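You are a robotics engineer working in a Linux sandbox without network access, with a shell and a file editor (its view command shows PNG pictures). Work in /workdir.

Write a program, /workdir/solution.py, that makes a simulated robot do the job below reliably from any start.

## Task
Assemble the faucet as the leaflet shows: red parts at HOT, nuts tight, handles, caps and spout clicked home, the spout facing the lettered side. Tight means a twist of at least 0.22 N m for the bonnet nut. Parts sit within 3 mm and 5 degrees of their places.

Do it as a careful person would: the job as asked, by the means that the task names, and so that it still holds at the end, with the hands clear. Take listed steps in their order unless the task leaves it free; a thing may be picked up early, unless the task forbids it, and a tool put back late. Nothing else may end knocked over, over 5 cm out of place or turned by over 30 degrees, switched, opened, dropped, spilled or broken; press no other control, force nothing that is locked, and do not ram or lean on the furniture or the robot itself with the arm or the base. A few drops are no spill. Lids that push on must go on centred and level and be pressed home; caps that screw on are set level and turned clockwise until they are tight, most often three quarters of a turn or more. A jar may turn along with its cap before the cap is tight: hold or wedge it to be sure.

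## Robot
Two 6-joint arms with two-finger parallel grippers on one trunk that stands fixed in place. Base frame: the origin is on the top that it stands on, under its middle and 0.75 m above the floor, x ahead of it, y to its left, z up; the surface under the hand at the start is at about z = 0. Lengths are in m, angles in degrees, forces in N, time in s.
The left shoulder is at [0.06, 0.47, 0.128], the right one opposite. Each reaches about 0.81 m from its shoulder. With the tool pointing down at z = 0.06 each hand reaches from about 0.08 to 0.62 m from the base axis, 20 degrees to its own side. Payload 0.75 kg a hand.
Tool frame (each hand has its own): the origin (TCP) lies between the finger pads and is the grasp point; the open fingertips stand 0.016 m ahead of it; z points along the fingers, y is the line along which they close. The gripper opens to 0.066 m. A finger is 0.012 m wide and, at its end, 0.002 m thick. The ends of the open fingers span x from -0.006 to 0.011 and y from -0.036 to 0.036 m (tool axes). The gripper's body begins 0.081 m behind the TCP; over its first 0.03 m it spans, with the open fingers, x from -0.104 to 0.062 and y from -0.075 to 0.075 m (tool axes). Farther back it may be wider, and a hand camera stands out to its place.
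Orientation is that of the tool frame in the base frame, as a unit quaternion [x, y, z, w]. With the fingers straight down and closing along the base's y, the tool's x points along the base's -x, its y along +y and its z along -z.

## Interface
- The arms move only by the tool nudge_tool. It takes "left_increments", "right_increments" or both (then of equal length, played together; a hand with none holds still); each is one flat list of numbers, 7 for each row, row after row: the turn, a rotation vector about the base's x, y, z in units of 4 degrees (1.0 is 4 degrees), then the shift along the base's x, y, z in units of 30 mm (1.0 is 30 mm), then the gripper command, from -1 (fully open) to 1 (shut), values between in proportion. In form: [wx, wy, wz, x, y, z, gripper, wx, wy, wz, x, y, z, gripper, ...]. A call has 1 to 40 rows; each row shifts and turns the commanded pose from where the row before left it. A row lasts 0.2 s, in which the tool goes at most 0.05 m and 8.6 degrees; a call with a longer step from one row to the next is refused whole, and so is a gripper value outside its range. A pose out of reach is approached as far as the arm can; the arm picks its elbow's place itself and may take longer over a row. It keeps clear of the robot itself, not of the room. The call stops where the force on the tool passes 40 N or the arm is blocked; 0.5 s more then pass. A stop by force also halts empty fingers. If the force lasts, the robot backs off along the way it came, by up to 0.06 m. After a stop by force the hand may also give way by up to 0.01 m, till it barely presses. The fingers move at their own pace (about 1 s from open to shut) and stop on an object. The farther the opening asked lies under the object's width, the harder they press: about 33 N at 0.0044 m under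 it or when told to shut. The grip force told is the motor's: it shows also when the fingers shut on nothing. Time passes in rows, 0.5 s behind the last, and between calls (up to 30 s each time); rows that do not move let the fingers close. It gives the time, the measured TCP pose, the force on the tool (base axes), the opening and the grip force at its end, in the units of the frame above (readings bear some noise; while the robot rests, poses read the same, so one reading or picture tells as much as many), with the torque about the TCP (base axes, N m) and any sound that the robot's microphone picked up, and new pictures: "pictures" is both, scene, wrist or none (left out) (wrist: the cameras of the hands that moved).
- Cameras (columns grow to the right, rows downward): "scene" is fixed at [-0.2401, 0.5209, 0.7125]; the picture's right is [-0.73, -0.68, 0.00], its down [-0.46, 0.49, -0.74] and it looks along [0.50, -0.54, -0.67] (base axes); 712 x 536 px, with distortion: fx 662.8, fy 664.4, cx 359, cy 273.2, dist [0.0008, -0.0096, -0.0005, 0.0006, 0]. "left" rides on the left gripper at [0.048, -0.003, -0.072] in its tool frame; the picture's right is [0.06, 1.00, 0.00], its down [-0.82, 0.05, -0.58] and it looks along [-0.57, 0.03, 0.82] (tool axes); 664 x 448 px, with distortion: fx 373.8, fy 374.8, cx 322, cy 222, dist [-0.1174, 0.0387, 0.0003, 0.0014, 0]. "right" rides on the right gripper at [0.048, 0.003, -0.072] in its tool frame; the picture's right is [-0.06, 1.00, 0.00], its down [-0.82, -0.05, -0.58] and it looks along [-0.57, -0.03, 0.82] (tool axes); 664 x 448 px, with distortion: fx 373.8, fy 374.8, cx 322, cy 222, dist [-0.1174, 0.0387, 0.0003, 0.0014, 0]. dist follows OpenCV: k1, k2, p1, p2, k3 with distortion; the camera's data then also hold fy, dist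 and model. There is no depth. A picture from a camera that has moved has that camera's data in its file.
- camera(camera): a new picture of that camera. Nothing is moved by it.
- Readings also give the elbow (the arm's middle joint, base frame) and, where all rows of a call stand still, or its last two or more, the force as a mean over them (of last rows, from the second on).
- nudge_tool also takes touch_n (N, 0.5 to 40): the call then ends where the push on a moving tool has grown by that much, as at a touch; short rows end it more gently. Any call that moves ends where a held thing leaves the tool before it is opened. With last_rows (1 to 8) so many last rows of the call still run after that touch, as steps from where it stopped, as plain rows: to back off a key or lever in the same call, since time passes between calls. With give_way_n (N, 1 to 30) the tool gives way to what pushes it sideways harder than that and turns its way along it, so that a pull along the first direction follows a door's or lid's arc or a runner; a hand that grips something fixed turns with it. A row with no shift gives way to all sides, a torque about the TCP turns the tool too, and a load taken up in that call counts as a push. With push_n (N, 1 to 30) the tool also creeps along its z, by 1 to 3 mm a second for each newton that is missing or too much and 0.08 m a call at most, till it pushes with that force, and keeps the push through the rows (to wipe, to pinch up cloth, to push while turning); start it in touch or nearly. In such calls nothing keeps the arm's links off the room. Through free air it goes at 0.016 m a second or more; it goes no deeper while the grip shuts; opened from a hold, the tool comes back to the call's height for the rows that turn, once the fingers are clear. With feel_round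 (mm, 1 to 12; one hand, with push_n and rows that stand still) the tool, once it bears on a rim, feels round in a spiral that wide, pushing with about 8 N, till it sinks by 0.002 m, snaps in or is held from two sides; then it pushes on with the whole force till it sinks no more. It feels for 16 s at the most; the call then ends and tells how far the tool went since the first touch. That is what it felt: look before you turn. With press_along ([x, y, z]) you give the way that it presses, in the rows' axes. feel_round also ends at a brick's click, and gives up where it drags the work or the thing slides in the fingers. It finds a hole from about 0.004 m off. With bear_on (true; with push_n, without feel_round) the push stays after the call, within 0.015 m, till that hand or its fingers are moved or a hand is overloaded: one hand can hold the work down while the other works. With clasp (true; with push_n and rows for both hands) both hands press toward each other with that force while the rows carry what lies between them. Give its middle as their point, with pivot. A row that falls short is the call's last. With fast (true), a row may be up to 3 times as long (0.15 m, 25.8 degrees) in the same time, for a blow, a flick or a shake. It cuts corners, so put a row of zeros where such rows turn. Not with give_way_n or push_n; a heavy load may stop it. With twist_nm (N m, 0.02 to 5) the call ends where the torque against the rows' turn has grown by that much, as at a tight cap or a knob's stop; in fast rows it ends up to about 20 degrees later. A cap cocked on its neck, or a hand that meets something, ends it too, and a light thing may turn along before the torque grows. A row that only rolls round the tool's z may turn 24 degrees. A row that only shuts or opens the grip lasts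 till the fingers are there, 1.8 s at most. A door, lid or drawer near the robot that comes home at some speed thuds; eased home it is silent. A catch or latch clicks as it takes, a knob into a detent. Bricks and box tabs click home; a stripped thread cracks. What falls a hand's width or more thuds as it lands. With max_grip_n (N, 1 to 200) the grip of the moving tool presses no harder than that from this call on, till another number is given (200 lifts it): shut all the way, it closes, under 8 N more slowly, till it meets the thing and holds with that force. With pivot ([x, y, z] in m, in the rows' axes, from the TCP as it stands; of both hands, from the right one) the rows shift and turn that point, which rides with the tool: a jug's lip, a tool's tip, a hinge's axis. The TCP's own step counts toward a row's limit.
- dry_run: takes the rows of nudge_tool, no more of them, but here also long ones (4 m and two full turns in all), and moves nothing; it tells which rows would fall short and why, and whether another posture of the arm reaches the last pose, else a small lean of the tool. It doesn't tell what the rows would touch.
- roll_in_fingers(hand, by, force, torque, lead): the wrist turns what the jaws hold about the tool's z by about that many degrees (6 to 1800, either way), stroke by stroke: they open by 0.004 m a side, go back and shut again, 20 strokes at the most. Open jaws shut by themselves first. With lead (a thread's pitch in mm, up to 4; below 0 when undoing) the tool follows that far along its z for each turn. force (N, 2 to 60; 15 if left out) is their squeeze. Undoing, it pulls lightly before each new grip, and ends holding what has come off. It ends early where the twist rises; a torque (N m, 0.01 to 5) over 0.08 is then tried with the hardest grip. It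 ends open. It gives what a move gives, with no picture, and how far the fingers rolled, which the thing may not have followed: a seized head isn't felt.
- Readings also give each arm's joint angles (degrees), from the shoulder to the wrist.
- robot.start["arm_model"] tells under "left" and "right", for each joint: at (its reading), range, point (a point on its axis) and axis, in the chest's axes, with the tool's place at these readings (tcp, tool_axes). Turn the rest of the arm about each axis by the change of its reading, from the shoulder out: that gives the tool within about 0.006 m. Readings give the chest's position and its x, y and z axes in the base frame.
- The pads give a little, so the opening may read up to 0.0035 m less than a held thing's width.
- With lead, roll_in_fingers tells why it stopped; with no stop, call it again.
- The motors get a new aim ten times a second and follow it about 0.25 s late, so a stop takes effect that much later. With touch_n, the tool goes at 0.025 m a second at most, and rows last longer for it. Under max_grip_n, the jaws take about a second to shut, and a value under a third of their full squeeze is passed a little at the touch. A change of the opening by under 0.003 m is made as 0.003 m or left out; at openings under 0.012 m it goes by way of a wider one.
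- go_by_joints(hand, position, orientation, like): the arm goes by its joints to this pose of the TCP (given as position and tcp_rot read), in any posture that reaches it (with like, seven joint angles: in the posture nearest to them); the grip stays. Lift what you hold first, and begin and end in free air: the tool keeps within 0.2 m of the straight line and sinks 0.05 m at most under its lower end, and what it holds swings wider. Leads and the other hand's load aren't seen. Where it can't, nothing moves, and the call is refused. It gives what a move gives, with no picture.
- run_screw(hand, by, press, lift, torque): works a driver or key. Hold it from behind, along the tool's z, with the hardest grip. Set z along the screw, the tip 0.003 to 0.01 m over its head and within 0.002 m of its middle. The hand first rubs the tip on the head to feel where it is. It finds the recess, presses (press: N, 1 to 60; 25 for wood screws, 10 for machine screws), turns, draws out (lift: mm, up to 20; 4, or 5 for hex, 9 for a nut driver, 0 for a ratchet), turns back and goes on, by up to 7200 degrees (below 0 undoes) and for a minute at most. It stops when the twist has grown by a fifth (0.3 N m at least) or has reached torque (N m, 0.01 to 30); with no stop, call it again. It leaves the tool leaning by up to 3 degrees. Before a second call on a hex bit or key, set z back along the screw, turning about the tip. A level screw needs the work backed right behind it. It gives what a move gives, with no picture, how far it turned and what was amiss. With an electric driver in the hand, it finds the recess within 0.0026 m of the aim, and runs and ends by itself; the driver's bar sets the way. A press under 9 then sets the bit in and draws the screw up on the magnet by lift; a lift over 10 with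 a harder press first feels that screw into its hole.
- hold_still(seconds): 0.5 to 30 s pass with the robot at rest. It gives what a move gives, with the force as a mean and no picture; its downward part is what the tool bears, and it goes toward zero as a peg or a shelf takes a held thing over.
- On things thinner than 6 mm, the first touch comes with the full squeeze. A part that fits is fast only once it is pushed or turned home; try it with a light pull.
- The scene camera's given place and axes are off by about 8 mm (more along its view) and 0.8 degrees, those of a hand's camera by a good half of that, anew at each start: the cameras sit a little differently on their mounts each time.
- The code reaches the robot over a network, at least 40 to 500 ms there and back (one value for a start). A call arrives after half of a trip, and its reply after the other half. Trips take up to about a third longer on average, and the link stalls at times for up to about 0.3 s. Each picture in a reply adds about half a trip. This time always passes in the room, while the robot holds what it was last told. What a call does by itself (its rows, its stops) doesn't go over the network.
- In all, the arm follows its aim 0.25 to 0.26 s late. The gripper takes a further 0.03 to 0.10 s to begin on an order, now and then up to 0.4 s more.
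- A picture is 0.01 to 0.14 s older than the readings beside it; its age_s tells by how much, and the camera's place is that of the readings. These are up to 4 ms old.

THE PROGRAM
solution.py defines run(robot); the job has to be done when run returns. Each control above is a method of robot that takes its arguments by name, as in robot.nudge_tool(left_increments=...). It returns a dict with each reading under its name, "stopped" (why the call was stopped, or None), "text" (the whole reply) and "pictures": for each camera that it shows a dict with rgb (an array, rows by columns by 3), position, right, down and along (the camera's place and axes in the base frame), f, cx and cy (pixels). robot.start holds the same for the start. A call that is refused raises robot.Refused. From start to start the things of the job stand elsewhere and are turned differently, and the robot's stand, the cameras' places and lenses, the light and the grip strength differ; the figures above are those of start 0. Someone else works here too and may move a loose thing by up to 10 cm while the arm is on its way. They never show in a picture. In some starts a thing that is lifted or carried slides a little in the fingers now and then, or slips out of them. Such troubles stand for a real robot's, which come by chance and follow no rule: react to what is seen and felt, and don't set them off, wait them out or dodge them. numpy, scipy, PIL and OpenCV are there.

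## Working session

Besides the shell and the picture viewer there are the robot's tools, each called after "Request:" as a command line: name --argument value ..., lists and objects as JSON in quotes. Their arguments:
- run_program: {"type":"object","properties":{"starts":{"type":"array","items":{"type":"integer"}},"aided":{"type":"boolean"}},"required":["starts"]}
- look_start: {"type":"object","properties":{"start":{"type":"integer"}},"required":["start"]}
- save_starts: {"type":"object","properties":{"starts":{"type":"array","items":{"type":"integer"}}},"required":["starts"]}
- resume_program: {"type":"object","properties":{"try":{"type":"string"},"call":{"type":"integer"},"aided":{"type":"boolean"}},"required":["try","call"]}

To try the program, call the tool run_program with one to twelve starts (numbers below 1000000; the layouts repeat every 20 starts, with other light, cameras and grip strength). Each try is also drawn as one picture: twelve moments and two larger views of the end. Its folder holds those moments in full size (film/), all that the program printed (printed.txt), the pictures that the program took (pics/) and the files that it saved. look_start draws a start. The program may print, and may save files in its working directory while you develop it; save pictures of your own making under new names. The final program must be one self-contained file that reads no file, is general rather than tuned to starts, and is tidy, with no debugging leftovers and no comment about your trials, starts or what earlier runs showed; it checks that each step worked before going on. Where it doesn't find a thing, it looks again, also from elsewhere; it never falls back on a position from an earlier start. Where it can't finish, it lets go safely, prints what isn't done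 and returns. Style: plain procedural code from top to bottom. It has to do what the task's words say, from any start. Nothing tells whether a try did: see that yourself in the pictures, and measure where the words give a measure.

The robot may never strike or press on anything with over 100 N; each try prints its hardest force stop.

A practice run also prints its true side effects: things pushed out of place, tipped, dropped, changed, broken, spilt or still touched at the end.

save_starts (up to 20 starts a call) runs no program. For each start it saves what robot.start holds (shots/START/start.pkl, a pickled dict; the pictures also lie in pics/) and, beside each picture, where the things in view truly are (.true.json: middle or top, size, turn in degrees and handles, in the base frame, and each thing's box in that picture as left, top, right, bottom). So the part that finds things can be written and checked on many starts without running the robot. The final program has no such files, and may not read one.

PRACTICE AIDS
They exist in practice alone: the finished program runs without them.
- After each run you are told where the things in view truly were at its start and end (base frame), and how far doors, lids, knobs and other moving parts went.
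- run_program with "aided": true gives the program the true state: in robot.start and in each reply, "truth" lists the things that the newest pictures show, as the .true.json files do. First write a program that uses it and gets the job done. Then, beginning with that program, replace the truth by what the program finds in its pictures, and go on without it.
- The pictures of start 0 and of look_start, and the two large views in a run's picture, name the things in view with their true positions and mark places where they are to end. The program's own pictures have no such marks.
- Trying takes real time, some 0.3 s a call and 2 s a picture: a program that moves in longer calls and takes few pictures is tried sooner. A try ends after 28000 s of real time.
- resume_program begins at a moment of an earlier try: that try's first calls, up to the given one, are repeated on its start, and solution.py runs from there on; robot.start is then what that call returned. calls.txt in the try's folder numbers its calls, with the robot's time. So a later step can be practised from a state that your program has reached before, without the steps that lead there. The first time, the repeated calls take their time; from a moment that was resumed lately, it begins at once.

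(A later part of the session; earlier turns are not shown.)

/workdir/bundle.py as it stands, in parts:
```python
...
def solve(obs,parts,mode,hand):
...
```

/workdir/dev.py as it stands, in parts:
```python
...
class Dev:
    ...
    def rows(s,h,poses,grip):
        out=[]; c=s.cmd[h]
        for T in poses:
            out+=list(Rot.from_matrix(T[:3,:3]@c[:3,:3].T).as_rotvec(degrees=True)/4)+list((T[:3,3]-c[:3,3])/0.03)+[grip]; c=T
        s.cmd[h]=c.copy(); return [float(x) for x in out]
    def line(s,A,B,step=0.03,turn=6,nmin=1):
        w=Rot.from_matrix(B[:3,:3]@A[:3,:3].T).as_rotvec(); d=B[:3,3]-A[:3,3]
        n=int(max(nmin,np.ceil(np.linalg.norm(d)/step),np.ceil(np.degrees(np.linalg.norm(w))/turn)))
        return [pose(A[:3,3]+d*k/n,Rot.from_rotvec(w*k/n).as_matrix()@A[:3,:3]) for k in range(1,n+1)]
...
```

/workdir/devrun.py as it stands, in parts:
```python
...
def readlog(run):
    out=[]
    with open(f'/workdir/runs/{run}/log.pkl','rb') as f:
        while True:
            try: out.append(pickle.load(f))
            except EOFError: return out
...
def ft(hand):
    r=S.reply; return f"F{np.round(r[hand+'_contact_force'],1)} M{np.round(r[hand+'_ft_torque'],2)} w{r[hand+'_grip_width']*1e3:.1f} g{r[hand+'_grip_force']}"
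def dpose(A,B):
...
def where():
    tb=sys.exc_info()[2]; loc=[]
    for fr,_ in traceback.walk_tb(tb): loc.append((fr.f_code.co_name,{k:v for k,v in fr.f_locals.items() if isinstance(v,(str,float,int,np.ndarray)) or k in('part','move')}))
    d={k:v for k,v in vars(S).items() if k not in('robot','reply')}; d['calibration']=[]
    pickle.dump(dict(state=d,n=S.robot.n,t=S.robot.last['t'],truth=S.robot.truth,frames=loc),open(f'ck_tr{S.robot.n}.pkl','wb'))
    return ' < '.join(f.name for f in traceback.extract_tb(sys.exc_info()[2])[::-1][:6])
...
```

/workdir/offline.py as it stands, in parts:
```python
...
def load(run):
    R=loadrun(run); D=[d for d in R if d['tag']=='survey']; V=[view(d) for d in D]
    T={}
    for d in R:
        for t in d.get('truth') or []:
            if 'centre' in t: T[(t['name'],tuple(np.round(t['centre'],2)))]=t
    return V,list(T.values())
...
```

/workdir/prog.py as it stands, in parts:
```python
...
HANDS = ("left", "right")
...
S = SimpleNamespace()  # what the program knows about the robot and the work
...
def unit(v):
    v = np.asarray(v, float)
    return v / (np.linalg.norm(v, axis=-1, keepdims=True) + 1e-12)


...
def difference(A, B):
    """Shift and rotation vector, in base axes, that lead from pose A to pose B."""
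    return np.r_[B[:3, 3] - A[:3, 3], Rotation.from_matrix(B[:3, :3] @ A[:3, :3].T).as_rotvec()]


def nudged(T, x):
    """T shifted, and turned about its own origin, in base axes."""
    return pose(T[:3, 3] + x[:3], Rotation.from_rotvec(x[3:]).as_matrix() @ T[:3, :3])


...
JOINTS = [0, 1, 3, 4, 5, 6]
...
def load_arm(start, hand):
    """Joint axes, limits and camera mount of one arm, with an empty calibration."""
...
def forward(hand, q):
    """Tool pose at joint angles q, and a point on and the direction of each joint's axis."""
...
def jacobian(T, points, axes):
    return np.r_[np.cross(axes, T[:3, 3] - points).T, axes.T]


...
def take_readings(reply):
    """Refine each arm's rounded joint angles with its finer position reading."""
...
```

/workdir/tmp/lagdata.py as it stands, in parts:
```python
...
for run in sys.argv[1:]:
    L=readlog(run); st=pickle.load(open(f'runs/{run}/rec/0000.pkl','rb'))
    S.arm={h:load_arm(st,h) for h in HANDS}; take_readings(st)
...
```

```bash
cd /workdir && cat > tmp/calls.py <<'EOF'
import sys,os
sys.path.insert(0,'/workdir')
from devrun import *
run,a,b,hand=os.environ['A'].split(); a=int(a); b=int(b)
L=readlog(run)
for d in L[a:b+1]:
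    kw=d['kw']; inc=kw.get(hand+'_increments')
    s=''
    if inc is not None:
        m=np.array(inc).reshape(-1,7); s=f"{len(m)}r d{(m[:,3:6].sum(0)*30).round(1)} w{(m[:,:3].sum(0)*4).round(1)}"
    if 't' not in d: print(d['n'],d['call']); continue
    print(d['n'],f"t{d['t']:.1f}",d['call'][:5],s,{k:v for k,v in kw.items() if 'incr' not in k} or '','p',(np.array(d[hand+'_position'])*1e3).round(1),'q',np.array(d[hand+'_joint angles'])[JOINTS],'F',d[hand+'_contact_force'],'w',round(d[hand+'_grip_width']*1e3,1),(d['stopped'] or '')[:12])
EOF
c() { A="$*" python3 - < tmp/calls.py | sed 's/  */ /g; s/\[ /[/g'; }; c 026_start24 962 969 right; echo; c 026_start24 224 234 left; echo;  c 026_start30 221 229 left; echo; c 026_start30 373 383 right;  c 026_start30 987 992 right
```

```text
962 t1731.6 nudge 1r d[0. 0. 0.] w[-0. 0. -0.] {'pictures': 'wrist'} p [252.9 -361.6 77. ] q [53. -22. 147.2 -32.9 55. 100. ] F [1.1, 0.5, 1.7] w 40.3 
963 t1732.8 nudge 2r d[6.5 -4.6 -28.5] w[1. 0.7 0.1] p [257.4 -364.5 50.1] q [50.2 -17.6 149.9 -35. 47.3 101.8] F [-1.6, 0.4, 1.4] w 40.3 
964 t1733.7 nudge 1r d[5.2 3.6 5.9] w[1.2 -1.2 -0.5] p [259.5 -365.3 50.4] q [49.9 -17.6 149.9 -35.6 47. 102.7] F [-0.1, -0.2, -0.5] w 40.3 
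965 t1734.9 nudge 3r d[4.5 -8.9 -27.4] w[-0.6 1.4 0.4] p [267.1 -369.1 28.2] q [46.7 -12.8 151.4 -39. 40.3 104.4] F [-0.2, 0.5, 1.0] w 40.3 
966 t1735.8 nudge 1r d[0.4 -1.8 -2.1] w[-0.5 0.2 -0.3] p [267.8 -370.1 26.9] q [46.3 -12.6 151.6 -39.3 39.8 104.6] F [-4.3, 3.1, 9.0] w 40.3 
967 t1736.6 nudge 1r d[1.8 2.7 3.8] w[1. -0.7 0.1] p [268.1 -370.2 27. ] q [46.2 -12.7 151.5 -39.3 39.8 104.2] F [-5.2, 2.5, 10.8] w 40.0 
968 t1737.6 nudge 1r d[9.5 0.9 7. ] w[-1. -2.2 2.3] p [276.4 -372.7 31. ] q [45.8 -12.7 151.5 -43.1 39.8 105.3] F [-1.0, -0.4, -0.2] w 40.3 
969 t1738.4 nudge 1r d[8.4 -2.5 4. ] w[-1.3 -2.1 1.6] p [284.3 -374.4 34.5] q [45.2 -12.7 151.5 -46.5 39.4 105.6] F [-0.5, 0.6, -1.2] w 40.3 

224 t381.5 nudge 1r d[0. 0. 0.] w[0. 0. 0.] {'pictures': 'wrist'} p [326.6 0.7 142.1] q [60.2 28.4 66.8 0.6 71.5 4.3] F [0.0, -0.8, 1.4] w 37.0 
225 t383.0 nudge 3r d[-17.2 22.1 5.9] w[-0.9 -1.4 0.3] p [312.1 17.3 137.1] q [61. 23.1 76.5 -0.4 66. 5.4] F [7.1, -11.0, 3.1] w 36.7 
226 t383.9 nudge 1r d[-2.5 4.5 -1. ] w[1. 0.6 0.1] p [309.4 21.4 137.9] q [61.1 22.4 77.4 -0.5 66.2 5.5] F [6.0, -8.7, 5.1] w 36.7 
227 t384.7 nudge 1r d[0.8 3.8 -3.7] w[0.6 0.4 0.4] p [307.3 24.9 136.9] q [61.1 22. 78.1 -0.5 66.4 5.8] F [2.7, -6.2, 5.8] w 36.7 
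228 t385.6 nudge 1r d[3. -3.1 -6.7] w[0. -0.2 -0.1] p [308.3 25.5 136.4] q [61. 21.9 78.3 -0.5 66.3 5.7] F [0.2, -2.9, 4.5] w 36.4 
229 t386.4 nudge 1r d[1.5 -2.7 0.6] w[-0.6 -0.3 -0.1] p [309.7 24.7 136.4] q [60.9 22.1 78. -0.5 66.3 5.7] F [-2.3, 2.2, 1.7] w 36.4 
230 t387.3 nudge 1r d[-1.6 -3.2 1.4] w[-0.6 0. -0.2] p [310.2 22.8 136.3] q [60.9 22.2 78. -0.4 65.9 5.5] F [-1.3, 2.1, 0.4] w 36.4 
231 t388.5 nudge 9r d[-1.3 3. -40.7] w[-0.2 -0.5 0.2] {'touch_n': 5} p [309.4 23.2 135.7] q [61. 22.3 78. -0.6 66. 5.6] F [-1.7, 1.3, -0.3] w 36.4 stopped in r
232 t389.4 nudge 1r d[-0.5 -1.9 11.6] w[-0.6 -0.2 -0.2] p [305.9 23.5 141.9] q [61.3 22.3 76.6 -0.5 68.2 5.8] F [-1.6, 1.1, -2.0] w 36.4 
233 t390.3 nudge 1r d[19. -21.4 -6.8] w[0.5 0.2 0.1] p [324.3 2.8 142.8] q [60.6 27.9 67.5 -0.3 71.5 5.1] F [-2.7, 3.5, -0.6] w 36.4 
234 t391.1 nudge 1r d[0. 0. 0.] w[0. 0. 0.] {'pictures': 'wrist'} p [325. 1.8 142.9] q [60.6 28.1 67.1 -0.3 71.7 5.1] F [-2.5, 3.7, -1.7] w 36.4 

221 t439.8 nudge 1r d[0. 0. 0.] w[0. 0. 0.] {'pictures': 'wrist'} p [321.2 5.6 140.8] q [60. 25.5 72. 2. 67.2 -0.2] F [0.1, 0.3, 0.8] w 36.8 
222 t441.5 nudge 3r d[-12.7 25.8 9.6] w[-0.8 -1.9 0.2] p [307.5 27.7 133.1] q [60.5 20.6 81.4 0.9 62.9 0.1] F [1.8, -4.0, -0.8] w 36.8 
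223 t442.5 nudge 1r d[1.8 3.9 2.5] w[0.4 0. 0.4] p [308.7 32.9 131.6] q [60.2 20.4 81.7 0.3 63.8 0.7] F [0.5, -1.5, -1.1] w 36.4 
224 t443.6 nudge 1r d[-0.9 -5.2 7.1] w[-1.2 -0.6 -0.4] p [308.4 31.6 135.6] q [60.3 20.1 81.6 0.5 63.4 0.6] F [0.4, -0.8, -2.1] w 36.4 
225 t444.7 nudge 1r d[0.5 -0.8 2.5] w[-0.4 -0.2 0. ] p [308.8 30.1 138.2] q [60.3 20. 81.3 0.5 63.4 0.5] F [0.3, -0.7, -2.7] w 36.4 
226 t447.8 nudge 10r d[0.6 3.8 -57.3] w[0.6 0.3 0.3] {'touch_n': 5} p [308.7 32. 116. ] q [60.2 19.9 86. 0.6 57.6 0.4] F [-1.1, 0.5, -1.2] w 36.4 stopped in r
227 t449.4 nudge 4r d[-0.5 -2. 36.1] w[-0.2 -0.3 -0.1] p [307.4 31.9 137.4] q [60.4 19.8 81.8 0.4 63.4 0.6] F [0.8, -0.4, -2.9] w 36.4 
228 t450.7 nudge 2r d[15.7 -25.4 -8.1] w[1.1 0.9 0.1] p [322.5 5.6 148.4] q [60.3 25. 71.6 0.7 67.6 0.5] F [-2.4, 4.0, -1.6] w 36.4 
229 t451.7 nudge 1r d[0. 0. 0.] w[0. 0. 0.] {'pictures': 'wrist'} p [323. 4.9 148.4] q [60.3 25.1 71.3 0.7 67.7 0.5] F [-2.1, 4.6, -2.3] w 36.4 

373 t911.7 nudge {'pictures': 'wrist'} p [323.2 -357.2 306.8] q [23.1 -10.9 86.9 0.1 105.9 22.1] F [-0.1, -0.1, 0.1] w 33.6 
374 t913.3 nudge p [323.2 -357.2 306.8] q [23.1 -10.9 86.9 0.1 105.9 22.1] F [-0.5, 0.1, -0.3] w 33.6 
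375 t914.4 nudge p [323.2 -357.2 306.8] q [23.1 -10.9 86.9 0.1 105.9 22.1] F [0.4, -0.7, -0.6] w 33.6 
376 t915.5 nudge p [323.2 -357.2 306.8] q [23.1 -10.9 86.9 0.1 105.9 22.1] F [-0.5, -0.2, 1.0] w 33.6 
377 t916.5 nudge p [323.2 -357.2 306.8] q [23.1 -10.9 86.9 0.1 105.9 22.1] F [0.2, 0.8, -0.5] w 33.6 
378 t917.6 nudge p [323.2 -357.2 306.8] q [23.1 -10.9 86.9 0.1 105.9 22.1] F [-0.4, -0.8, -0.3] w 33.6 
379 t918.7 nudge p [323.2 -357.2 306.8] q [23.1 -10.9 86.9 0.1 105.9 22.1] F [-0.1, -0.8, -0.5] w 33.6 
380 t920.2 nudge p [323.2 -357.2 306.8] q [23.1 -10.9 86.9 0.1 105.9 22.1] F [0.1, 1.1, 0.3] w 33.6 
381 t921.2 nudge p [323.2 -357.2 306.8] q [23.1 -10.9 86.9 0.1 105.9 22.1] F [-0.3, -0.8, 0.1] w 33.6 
382 t922.2 nudge p [323.2 -357.2 306.8] q [23.1 -10.9 86.9 0.1 105.9 22.1] F [0.1, 0.0, 0.1] w 33.6 
383 t923.2 nudge p [323.2 -357.2 306.8] q [23.1 -10.9 86.9 0.1 105.9 22.1] F [0.5, -0.2, -0.1] w 33.6 
987 t1987.4 nudge 1r d[0. 0. 0.] w[0. -0. 0.] {'pictures': 'wrist'} p [248.9 -385.9 74.7] q [44.9 -29.8 152.4 -29.1 49.6 73.7] F [1.0, 1.5, 0.5] w 40.6 
988 t1988.9 nudge 2r d[10.3 0.3 -30.1] w[-0.3 1.1 0.2] p [260.2 -383.7 48. ] q [42.4 -22.9 154.1 -33.4 40.7 77.2] F [-0.4, 0.2, 1.7] w 40.6 
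989 t1990.3 nudge 3r d[8.5 -3.5 -21.5] w[0. 0.5 -0.1] p [267.4 -386.6 26.5] q [39.7 -17.2 155.3 -37.5 34.1 80.1] F [-3.8, -0.7, 7.6] w 40.4 
990 t1991.4 nudge 1r d[4.8 1.6 1.5] w[0.2 -0.5 -0.2] p [270.3 -386.4 26.4] q [39.3 -16.9 155.2 -38.5 33.4 81.6] F [-10.1, 0.2, 14.8] w 40.8 
991 t1992.4 nudge 1r d[-0.3 0.5 1.9] w[0.5 -0.5 0.2] p [270.7 -386.7 26.1] q [39.1 -16.8 155.2 -38.5 33.3 81.5] F [-6.0, 2.2, 11.2] w 40.6 
992 t1993.4 nudge 1r d[9.3 2.8 7. ] w[-0.4 -2.1 2.1] p [276.1 -387.4 28.6] q [38.8 -16.8 155.2 -41.1 32.8 81.3] F [-0.5, 0.7, -1.2] w 40.6 
```

```bash
cd /workdir; ls runs/026_start24 | head -30; c() { A="$*" python3 - < tmp/calls.py | sed 's/  */ /g; s/\[ /[/g'; }; c 026_start30 373 383 left
```

```text
calls.txt
ck_found.pkl
ck_step1.pkl
ck_step2.pkl
ck_step3.pkl
ck_step4.pkl
ck_step5.pkl
ck_step6.pkl
ck_step7.pkl
ck_step8.pkl
ck_step9.pkl
ck_tr1014.pkl
ck_tr1074.pkl
ck_tr1130.pkl
ck_tr1186.pkl
ck_tr1242.pkl
ck_tr1298.pkl
ck_tr1354.pkl
ck_tr1410.pkl
ck_tr1466.pkl
ck_tr1522.pkl
ck_tr236.pkl
ck_tr263.pkl
ck_tr431.pkl
ck_tr439.pkl
ck_tr449.pkl
ck_tr968.pkl
dev.txt
film
film.png
373 t911.7 nudge 1r d[0. 0. 0.] w[0. -0. -0.] {'pictures': 'wrist'} p [364.1 118.9 75.5] q [41.9 25.6 85.1 17.9 71.1 -96.4] F [-0.2, -0.3, 1.2] w 57.8 
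374 t913.3 nudge 2r d[-5.5 -5. -29.3] w[0.6 -1.3 -0.2] p [361.1 113.6 45.9] q [43.1 28. 87. 17.3 66.5 -96.7] F [0.4, -0.5, 1.7] w 57.8 
375 t914.4 nudge 1r d[-2.4 -1.4 8.9] w[-0.6 -0. 0.1] p [358. 113.9 43.3] q [43.3 28. 87.6 17.4 66.3 -96.7] F [2.0, -1.8, -1.2] w 57.8 
376 t915.5 nudge 1r d[3.2 -2.7 4.7] w[-0.8 -0.9 0.3] p [358. 113.8 43.1] q [43.3 28. 87.7 17.5 66.1 -96.5] F [1.1, -0.6, -0.8] w 57.8 
377 t916.5 nudge 1r d[1.8 -0.5 4.1] w[-0.2 -0.6 -0. ] p [358.8 113.2 43.1] q [43.3 27.9 87.7 17.5 65.9 -96.2] F [1.4, -1.1, -1.5] w 57.8 
378 t917.6 nudge 1r d[0.6 -0.3 3.8] w[-0.2 -0.3 -0.2] p [358.8 113. 43.9] q [43.3 27.9 87.6 17.5 66. -96.2] F [1.0, -0.4, -2.4] w 57.8 
379 t918.7 nudge 1r d[0.8 -0.2 3.5] w[-0.2 -0.4 -0.1] p [359.4 112.2 49.1] q [43.3 27.3 87.5 17.5 66. -96.2] F [0.3, -0.4, -1.1] w 57.8 
380 t920.2 nudge 3r d[-8.1 -0.4 -37.5] w[1.5 0.8 0.1] p [355.6 109.8 33.8] q [44.1 27.7 90. 17.5 61.9 -96.7] F [-0.2, -0.1, 0.5] w 57.8 
381 t921.2 nudge 1r d[-2.7 0.2 -9. ] w[0.2 0.4 0.4] p [353.7 109.6 27. ] q [44.4 28.2 90.7 17.5 60.8 -96.4] F [0.7, 1.9, 8.9] w 58.0 
382 t922.2 nudge 1r d[1.4 -0. 6.8] w[-0.5 -0.8 0.1] p [353.8 109.6 27. ] q [44.4 28.2 90.7 17.4 60.8 -96.2] F [0.5, -0.2, 7.0] w 58.0 
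383 t923.2 nudge 1r d[-0.2 -6.8 9. ] w[-1.9 0.2 0.8] p [351.2 104.9 29.3] q [44.3 28.1 90.5 19.1 60.8 -96.4] F [-1.4, 0.4, 0.1] w 57.8 
```

```bash
cd /workdir && cat > tmp/lead.py <<'EOF'
import sys,os,pickle
sys.path.insert(0,'/workdir')
from devrun import *
import matplotlib; matplotlib.use('Agg')
import matplotlib.pyplot as plt
def series(run):
    L=readlog(run); st=pickle.load(open(f'runs/{run}/rec/0000.pkl','rb'))
    S.arm={h:load_arm(st,h) for h in HANDS}; take_readings(st)
    C={h:forward(h,S.arm[h].q)[0] for h in HANDS}; out={h:[] for h in HANDS}; qc={h:S.arm[h].q.copy() for h in HANDS}
    for d in L[1:]:
        if 't' not in d: continue
        q0={h:S.arm[h].q.copy() for h in HANDS}; take_readings(d)
        for h in HANDS:
            inc=d['kw'].get(h+'_increments')
            if inc is None and d['kw'].get('hand')!=h: continue
            flag=0
            if inc is not None:
                for r in np.array(inc).reshape(-1,7): C[h]=nudged(C[h],np.r_[r[3:6]*0.03,np.radians(r[:3]*4)])
            if d['stopped'] or inc is None or 'out of reach' in d['text']: C[h]=forward(h,S.arm[h].q)[0]; flag=1 if inc is not None else 2
            q=S.arm[h].q.copy()
            for _ in range(10):
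                F,p,a=forward(h,q); q=q+np.linalg.solve(jacobian(F,p,a),difference(F,C[h]))
            out[h].append(np.r_[d['n'],flag,S.arm[h].q,q-S.arm[h].q,S.arm[h].q-q0[h],d[h+'_contact_force'],S.arm[h].width,d[h+'_grip_force']])
    return {h:np.array(v) for h,v in out.items()}
if os.environ.get('R'):
    run=os.environ['R']; o=series(run)
    fig,ax=plt.subplots(6,2,figsize=(16,13))
    for k,h in enumerate(HANDS):
        A=o[h]; A=A[A[:,0]<int(os.environ.get('N',600))]
        for j in range(6):
            lead=np.degrees(A[:,8+j]); mv=np.degrees(A[:,14+j]); x=np.arange(len(A))
            ax[j,k].scatter(x,lead,c=np.where(mv>0.25,'r',np.where(mv<-0.25,'b','0.7')),s=8)
            for i in x[A[:,1]>0]: ax[j,k].axvline(i,c='g' if A[i,1]==1 else 'y',lw=.5)
            ax[j,k].set_ylim(-3.5,3.5) if j in(1,3,5) else ax[j,k].set_ylim(-2,2); ax[j,k].grid()
    plt.tight_layout(); plt.savefig('tmp/a.png',dpi=75)
EOF
R=026_start30 python3 - < tmp/lead.py
```

```text
Traceback (most recent call last):
  File "<stdin>", line 4, in <module>
ModuleNotFoundError: No module named 'matplotlib'
```

View /workdir/tmp/a.png

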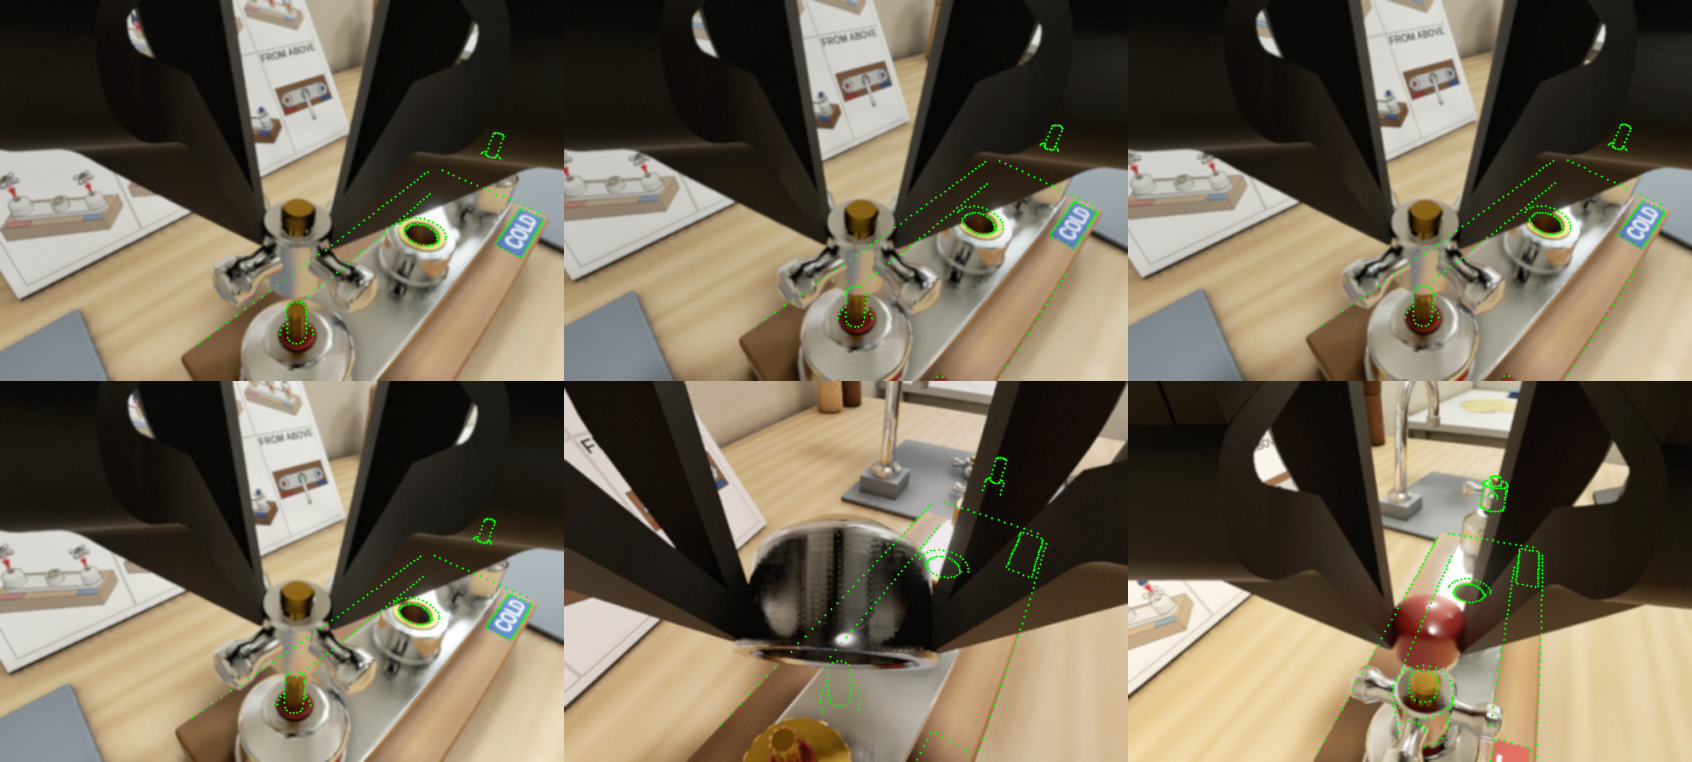

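```bash
cd /workdir && cat > plot.py <<'EOF'
import numpy as np,cv2
def panel(x,y,c,xr,yr,w=640,h=170,title='',vl=(),step=None):
    im=np.full((h,w,3),255,np.uint8)
    X=lambda v:int((v-xr[0])/(xr[1]-xr[0])*(w-1)); Y=lambda v:int((yr[1]-v)/(yr[1]-yr[0])*(h-1))
    step=step or 1
    for g in np.arange(np.ceil(yr[0]/step)*step,yr[1],step): cv2.line(im,(0,Y(g)),(w,Y(g)),(150,)*3 if abs(g)<1e-9 else (225,)*3); cv2.putText(im,f'{g:g}',(0,Y(g)),0,.33,(0,0,0))
    for v,cc in vl: cv2.line(im,(X(v),0),(X(v),h),cc)
    for a,b,cc in zip(x,y,c): cv2.circle(im,(X(a),int(np.clip(Y(b),0,h-1))),2,tuple(int(k) for k in cc),-1)
    cv2.putText(im,title,(30,12),0,.45,(0,0,0)); cv2.rectangle(im,(0,0),(w-1,h-1),(0,0,0)); return im
def grid(ps,cols,out='tmp/a.png'):
    while len(ps)%cols: ps.append(np.full_like(ps[0],255))
    cv2.imwrite(out,np.vstack([np.hstack(ps[i:i+cols]) for i in range(0,len(ps),cols)]))
EOF
python3 - <<'EOF'
s=open('/workdir/tmp/lead.py').read()
s=s.replace("import matplotlib; matplotlib.use('Agg')\nimport matplotlib.pyplot as plt\n","from plot import *\n")
s=s[:s.index("if os.environ.get('R')")]
open('/workdir/leadlib.py','w').write(s)
open('/workdir/tmp/lead.py','w').write('''import sys
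sys.path.insert(0,'/workdir')
from leadlib import *
o=series(os.environ['R']); ps=[]
for j in range(6):
    for h in HANDS:
        A=o[h]; A=A[A[:,0]<int(os.environ.get('N',600))]
        lead=np.degrees(A[:,8+j]); mv=np.degrees(A[:,14+j]); x=np.arange(len(A))
        c=[(0,0,255) if m>0.25 else (255,0,0) if m<-0.25 else (170,)*3 for m in mv]
        ps.append(panel(x,lead,c,(0,len(A)),(-3.5,3.5) if j==1 else (-2,2),700,150,f'{h} j{j+1}',[(i,(0,200,0) if A[i,1]==1 else (0,220,220)) for i in x[A[:,1]>0]]))
grid(ps,2)
''')
EOF
R=026_start30 python3 - < tmp/lead.py
```

```text
(no output)
```

View /workdir/tmp/a.png

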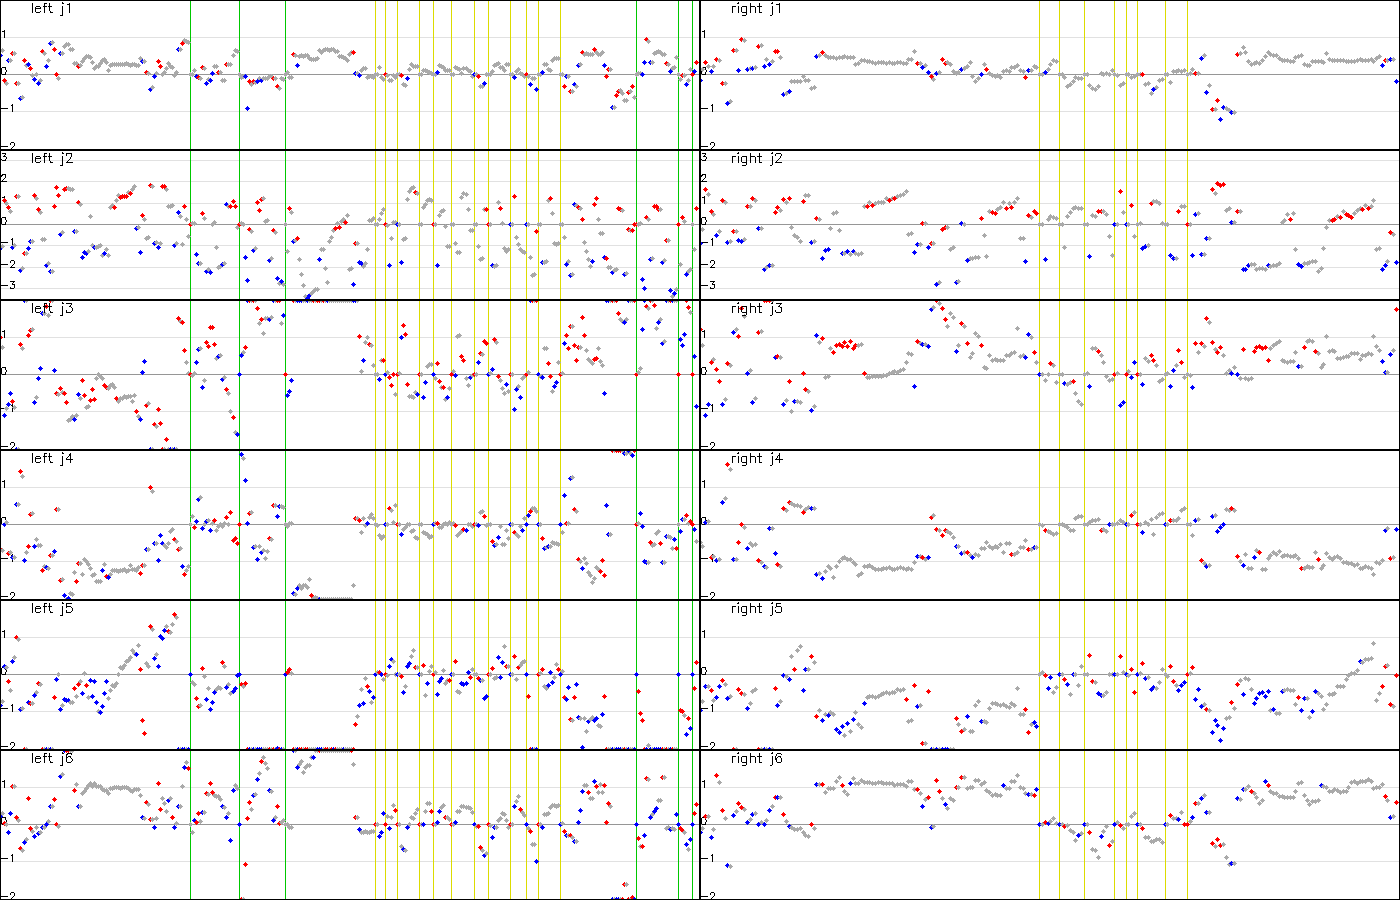

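```bash
cd /workdir && cat > tmp/t.py <<'EOF'
import sys,glob
sys.path.insert(0,'/workdir')
from leadlib import *
D={}
for r in sorted(glob.glob('runs/026_*')):
    run=r[5:]; o=series(run); D[run]=o
pickle.dump((D,S.arm),open('tmp/lead026.pkl','wb'))
EOF
python3 - < tmp/t.py; cat > tmp/t.py <<'EOF'
import sys,glob
sys.path.insert(0,'/workdir')
from leadlib import *
D,S.arm=pickle.load(open('tmp/lead026.pkl','rb'))
ps=[]; rng=np.random.default_rng(1); rows=[]
for ri,(run,o) in enumerate(D.items()):
    for hi,h in enumerate(HANDS):
        A=o[h]
        for j in range(6):
            last=None
            for i in range(len(A)):
                if A[i,1]>0 or np.linalg.norm(A[i,20:23])>6: last=None; continue
                mv=np.degrees(A[i,14+j])
                if abs(mv)>0.3:
                    if last is not None and np.sign(mv)!=np.sign(A[last,14+j]) and i-last<7 and np.abs(A[i,2:8]-A[last,2:8]).max()<np.radians(12):
                        F,p,a=forward(h,A[i,2:8])
                        rad=lambda P,k:np.hypot(*(P-p[k])[:2])
                        g=[0, 0.35*np.sin(A[i,3]+CRANK)*0.3+ 0.3*((p[4]-p[1])[:2]@unit((p[4]-p[1])[:2]))+0.35*(F[:3,3]-p[1])[:2]@unit((p[4]-p[1])[:2]), (0.5*(p[4]+F[:3,3])-p[2])[:2]@unit((p[4]-p[1])[:2]),0,(F[:3,3]-p[4])[:2]@unit((p[4]-p[1])[:2]),0][j]
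                        rows.append((ri,hi,j,g,np.degrees(A[i,8+j]-A[last,8+j])*np.sign(mv),abs(mv),abs(np.degrees(A[last,14+j]))))
                    last=i
R=np.array(rows); col=rng.integers(0,230,(24,3)); np.save('tmp/rev.npy',R)
for j in range(6):
    M=R[R[:,2]==j]; x=M[:,3] if j in(1,2,4) else M[:,0]*2+M[:,1]+rng.random(len(M))*.6
    ps.append(panel(x,M[:,4],col[(M[:,0]*2+M[:,1]).astype(int)],(x.min(),x.max()),(-.5,4.5) if j==1 else (-.5,2.2),600,260,f'j{j+1} x {x.min():.2f}..{x.max():.2f}',step=.5))
    print(j+1,len(M),np.percentile(M[:,4],[10,25,50,75,90]).round(2))
    if j in(1,2,4):
        c=np.polyfit(np.abs(M[:,3]),M[:,4],1); print('  fit',c,'res',np.std(M[:,4]-np.polyval(c,np.abs(M[:,3]))).round(2))
        print('  ratio',np.array([np.median((M[:,4]/np.polyval(c,np.abs(M[:,3])))[(M[:,0]*2+M[:,1])==k]) for k in range(24)]))
grid(ps,2)
EOF
python3 - < tmp/t.py
```

```text
1 322 [-0.05  0.11  0.28  0.41  0.6 ]
2 641 [1.19 1.84 2.14 2.41 2.66]
  fit [2.79 1.18] res 0.66
  ratio [0.95 1.01 1.16 1.08 1.01 1.09 1.09 1.07 1.08 1.04 1.02 1.16 1.16 1.01 1.03 1.16 1.02 1.05 1.05 0.99 1.18 1.07 1.09 1.1 ]
3 653 [-0.19  0.21  0.47  0.79  1.08]
  fit [-1.34  0.86] res 0.49
  ratio [0.03 1.4  0.64 1.21 1.29 0.98 0.78 0.87 0.73 1.27 0.66 0.86 0.99 1.18 1.35 0.93 1.11 0.97 1.42 0.79 1.19 1.02 0.65 1.33]
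4 667 [-0.22 -0.06  0.13  0.34  0.57]
5 825 [-0.27 -0.04  0.22  0.47  0.72]
  fit [-0.36  0.23] res 0.38
  ratio [0.45 0.73 0.99 1.12 1.71 0.71 0.75 0.3  0.75 0.41 0.25 0.7  1.01 1.49 0.58 1.33 0.81 0.59 0.99 0.91 1.03 1.17 1.11 2.39]
6 782 [-0.41 -0.21  0.04  0.33  0.7 ]
```

View /workdir/tmp/a.png

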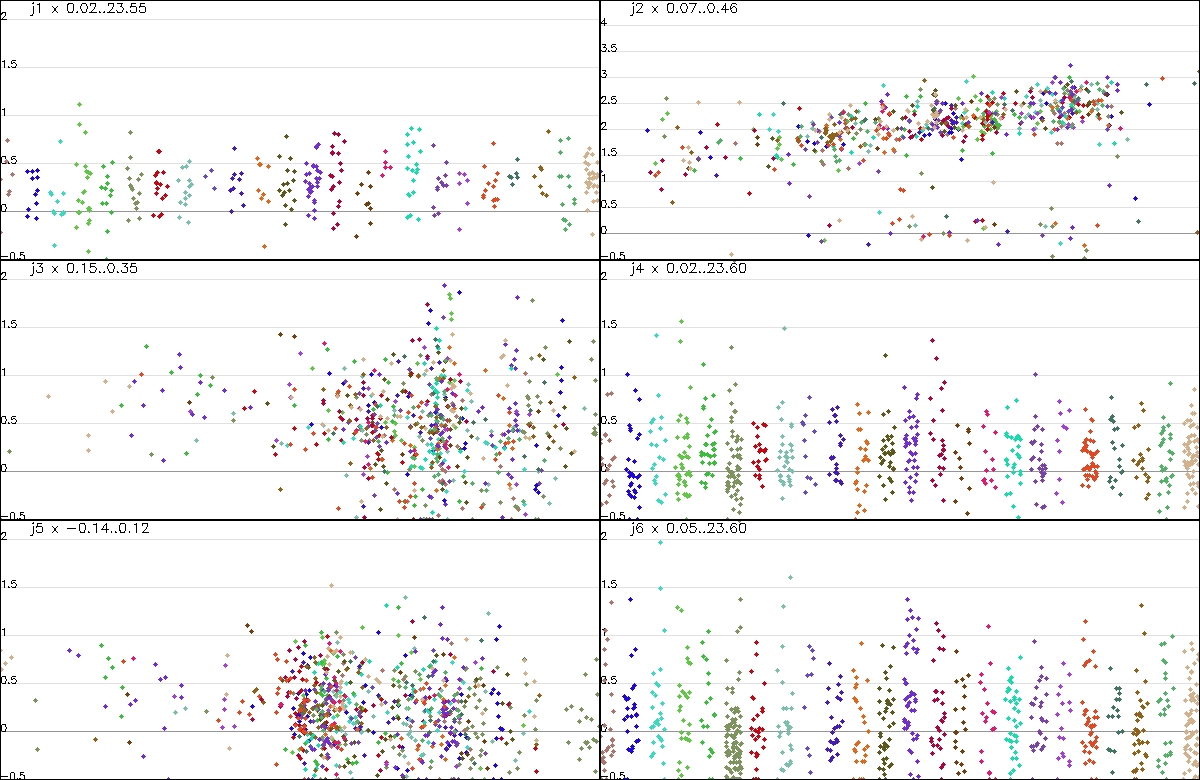

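```bash
cd /workdir && cat > tmp/t.py <<'EOF'
import sys,glob
sys.path.insert(0,'/workdir')
from leadlib import *
D,S.arm=pickle.load(open('tmp/lead026.pkl','rb'))
A=D['026_start30']['left']; L=readlog('026_start30')
for i in range(52,92):
    a=A[i]; d=L[int(a[0])]
    print(int(a[0]),len(d['kw']['left_increments'])//7,'dcmd',np.degrees(a[8:14]+a[2:8]-A[i-1,8:14]-A[i-1,2:8]).round(2),'dq',np.degrees(a[14:20]).round(2),'lead',np.degrees(a[8:14]).round(2)[[1,2,4]])
print(L[int(A[70,0])]['text'])
EOF
python3 - < tmp/t.py | sed 's/  */ /g; s/\[ /[/g'
```

```text
81 1 dcmd [0. -0.18 0.21 0.18 -0.27 0.01] dq [-0.01 -0.28 0.39 0.04 -0.63 0.03] lead [-1.35 -0.29 -0.5 ]
82 1 dcmd [0. -0.01 0.41 0.16 0. 0. ] dq [0.08 -0.16 0.46 0.47 -0.3 -0.01] lead [-1.2 -0.34 -0.2 ]
83 1 dcmd [-0.25 -0.38 -0.01 -0.27 -0.52 -0.08] dq [-0.05 -0.11 0.01 -0.25 -0.07 0.03] lead [-1.46 -0.36 -0.65]
84 1 dcmd [0.14 2.2 0.08 0.16 0.21 0.13] dq [-0.01 -0.05 0. 0.09 -0.01 -0.02] lead [0.78 -0.29 -0.43]
85 1 dcmd [-0. 0.32 0.01 0. -0. -0. ] dq [-0.03 0.23 -0. -0.1 -0.13 0.01] lead [0.87 -0.28 -0.3 ]
86 1 dcmd [-0. 0.32 0.01 0. -0. -0. ] dq [0.02 0.38 0.07 0. 0.01 -0.03] lead [0.82 -0.34 -0.32]
87 1 dcmd [-0. 0.32 0.01 0. -0. -0. ] dq [-0.02 0.01 0.32 0.01 -0.08 0.01] lead [1.13 -0.65 -0.24]
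88 1 dcmd [-0. 0.32 0.01 0. -0. -0. ] dq [0. 0.07 0.08 0.01 -0.23 -0. ] lead [1.37 -0.72 -0.01]
89 1 dcmd [-0. 0.32 0.01 0. -0. -0. ] dq [0.01 0.42 -0.08 -0.01 -0.19 0. ] lead [1.27 -0.63 0.18]
90 1 dcmd [-0. 0.32 0.01 0. -0. -0. ] dq [-0.01 0.27 0.03 0. 0.01 -0. ] lead [1.32 -0.65 0.17]
91 1 dcmd [-0. 0.32 0.01 0. -0. -0. ] dq [-0. 0.32 -0.05 -0.03 -0.08 0. ] lead [1.32 -0.59 0.25]
92 1 dcmd [-0. 0.32 0.01 0. -0. -0. ] dq [-0.01 0.31 0.03 0.04 -0.1 -0.01] lead [1.33 -0.61 0.35]
93 1 dcmd [-0. 0.32 0.01 0. -0. -0. ] dq [0.01 0.13 -0. -0.02 -0.02 0.02] lead [1.52 -0.59 0.38]
94 1 dcmd [-0. 0.32 0.01 0. -0. -0. ] dq [0.04 0.39 0.01 -0.12 -0.09 0.06] lead [1.45 -0.59 0.46]
95 1 dcmd [-0. 0.32 0.01 0. -0. -0. ] dq [-0.02 0.12 0.13 0.09 -0.18 0.01] lead [1.64 -0.71 0.64]
96 1 dcmd [-0. 0.32 0.01 0. -0. -0. ] dq [0. 0.18 -0.13 0. 0.07 -0.04] lead [1.77 -0.57 0.56]
97 1 dcmd [-0.02 -2.41 0.34 -0.06 -1.02 0.06] dq [-0. -0.42 0.76 -0.02 -1. 0.04] lead [-0.21 -1. 0.54]
98 3 dcmd [0. 0. -0. 0. 0. 0.] dq [-0. -0.07 0.12 -0.08 -0.23 -0.01] lead [-0.14 -1.12 0.78]
99 4 dcmd [0.17 -6.02 -1.1 0.13 5.17 -0.2 ] dq [-0.01 -4.85 -1.01 0.27 5.82 -0.03] lead [-1.32 -1.21 0.13]
100 7 dcmd [-5.47 5.48 -16.42 8.13 21.23 -41.17] dq [-5.4 3.74 -17.68 7.91 22.6 -40.57] lead [0.42 0.05 -1.25]
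101 1 dcmd [-0. -0. 0. 0. -0. 0.] dq [-0. 0.17 -0.3 0.02 0.33 0.01] lead [0.25 0.35 -1.57]
102 13 dcmd [9.78 -0.94 -0.21 -15.26 1.75 80.36] dq [10.09 -0.04 0.96 -15.69 -0.13 79.93] lead [-0.65 -0.82 0.31]
103 1 dcmd [0. 0. -0. 0. 0. 0.] dq [0.03 -0.03 -0.05 -0. 0.1 0.07] lead [-0.62 -0.77 0.21]
104 18 dcmd [-31.99 24.42 -26.6 8.04 11.62 67.09] dq [-31.58 21.95 -24.3 6.38 10.53 67.47] lead [1.84 -3.07 1.3 ]
105 1 dcmd [0. 0. 0. 0. -0. 0.] dq [-0.04 0.07 -0.12 0.1 0.09 0.02] lead [1.77 -2.94 1.21]
106 13 dcmd [-1.33 -13.25 32.85 -2.39 -33.02 -69.91] dq [-1.64 -10.57 31.24 -0.99 -32.24 -69.71] lead [-0.91 -1.33 0.42]
107 1 dcmd [0. -0. 0. 0. -0. 0.] dq [-0.06 -0.05 0.05 -0.01 -0.11 -0.23] lead [-0.86 -1.38 0.53]
108 1 dcmd [0.99 -0.57 5.06 -3.48 -8.25 2.78] dq [0.65 -0.35 4.61 -3.01 -7.95 1.83] lead [-1.07 -0.94 0.23]
109 1 dcmd [0.14 -0. 0.05 0.38 0.48 0.23] dq [0.29 -0.17 0.43 -0.29 -0.3 0.91] lead [-0.91 -1.31 1.01]
110 3 dcmd [-0.33 4.64 -0.68 -0.61 -2.78 0.38] dq [-0.11 1.95 0.29 -0.42 -2.74 0.09] lead [1.79 -2.28 0.97]
111 1 dcmd [-0.1 0.73 0.01 -0.01 -1.28 0.07] dq [-0.16 0.75 -0.01 0.06 -1.48 0.22] lead [1.77 -2.26 1.17]
112 1 dcmd [0. -0.02 0.81 0.01 0.29 -0.22] dq [-0.12 0.12 0.29 0.06 0.18 -0.02] lead [1.62 -1.74 1.29]
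113 1 dcmd [0.23 -0.8 -0.72 -0. 0.17 -0.12] dq [0.11 -0.02 -0.11 -0.12 0.29 -0.41] lead [0.85 -2.36 1.17]
114 1 dcmd [0. 0. -0.2 0.39 0. 0.06] dq [0.08 0.01 -0.31 0.08 0.04 0. ] lead [0.84 -2.24 1.13]
115 3 dcmd [-0. 0. -0. -0. 0. -0.] dq [0.02 -0.03 0.01 -0.07 -0.22 0.52] lead [0.87 -2.25 1.35]
116 3 dcmd [-0.21 -4.24 -4.78 0.57 8.79 -1.04] dq [0.01 -2.4 -4.38 0.83 8.52 -0.78] lead [-0.98 -2.65 1.62]
117 1 dcmd [-0. 0. 0. 0. -0. -0.] dq [-0.07 -0.1 -0.01 0.06 0.1 -0.1 ] lead [-0.88 -2.64 1.52]
118 16 dcmd [-38.53 -23.86 38.69 22.84 -7.06 -99.85] dq [-39.16 -25.3 34.53 23.05 -2.63 -100.29] lead [0.56 1.51 -2.91]
119 1 dcmd [0. -0. 0. -0. -0. 0.] dq [0.02 0.17 0.09 -0.01 -0.18 -0.01] lead [0.39 1.42 -2.73]
120 1 dcmd [0.48 -1.3 3.11 -1.37 -4.83 0.44] dq [0.31 0.03 3.15 -0.9 -4.58 -0.08] lead [-0.94 1.38 -2.98]
t: 232.4
left_position: [0.3009, 0.043, 0.1398]
left_tcp_rot: [0.49, 0.859, -0.079, 0.124]
left_contact_force: [-0.2, -0.4, -2.4]
left_ft_torque: [-0.07, -0.03, -0.01]
left_grip_width: 0.0336
left_grip_force: 0.1
left_joint angles: [60.4, 16.1, 0.0, 87.2, 0.6, 59.9, 0.8]
left_elbow: [0.1293, 0.3479, 0.4001]
right_position: [0.327, -0.3527, 0.2959]
right_tcp_rot: [-0.01, 0.999, -0.015, -0.031]
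right_contact_force: [0.2, -0.2, -0.6]
right_ft_torque: [-0.02, 0.01, 0.0]
right_grip_width: 0.066
right_grip_force: 0.0
right_joint angles: [23.8, -9.0, 0.0, 87.1, -0.1, 105.9, 22.5]
right_elbow: [0.071, -0.465, 0.4342]
left joints allow a turn about the tool's z of: [170.0, -170.0]
chest position: [-0.0001, 0.0001, 0.128]
chest axes: [[1.0, 0.0, 0.0], [0.0, 1.0, 0.0], [0.0, 0.0, 1.0]]
```

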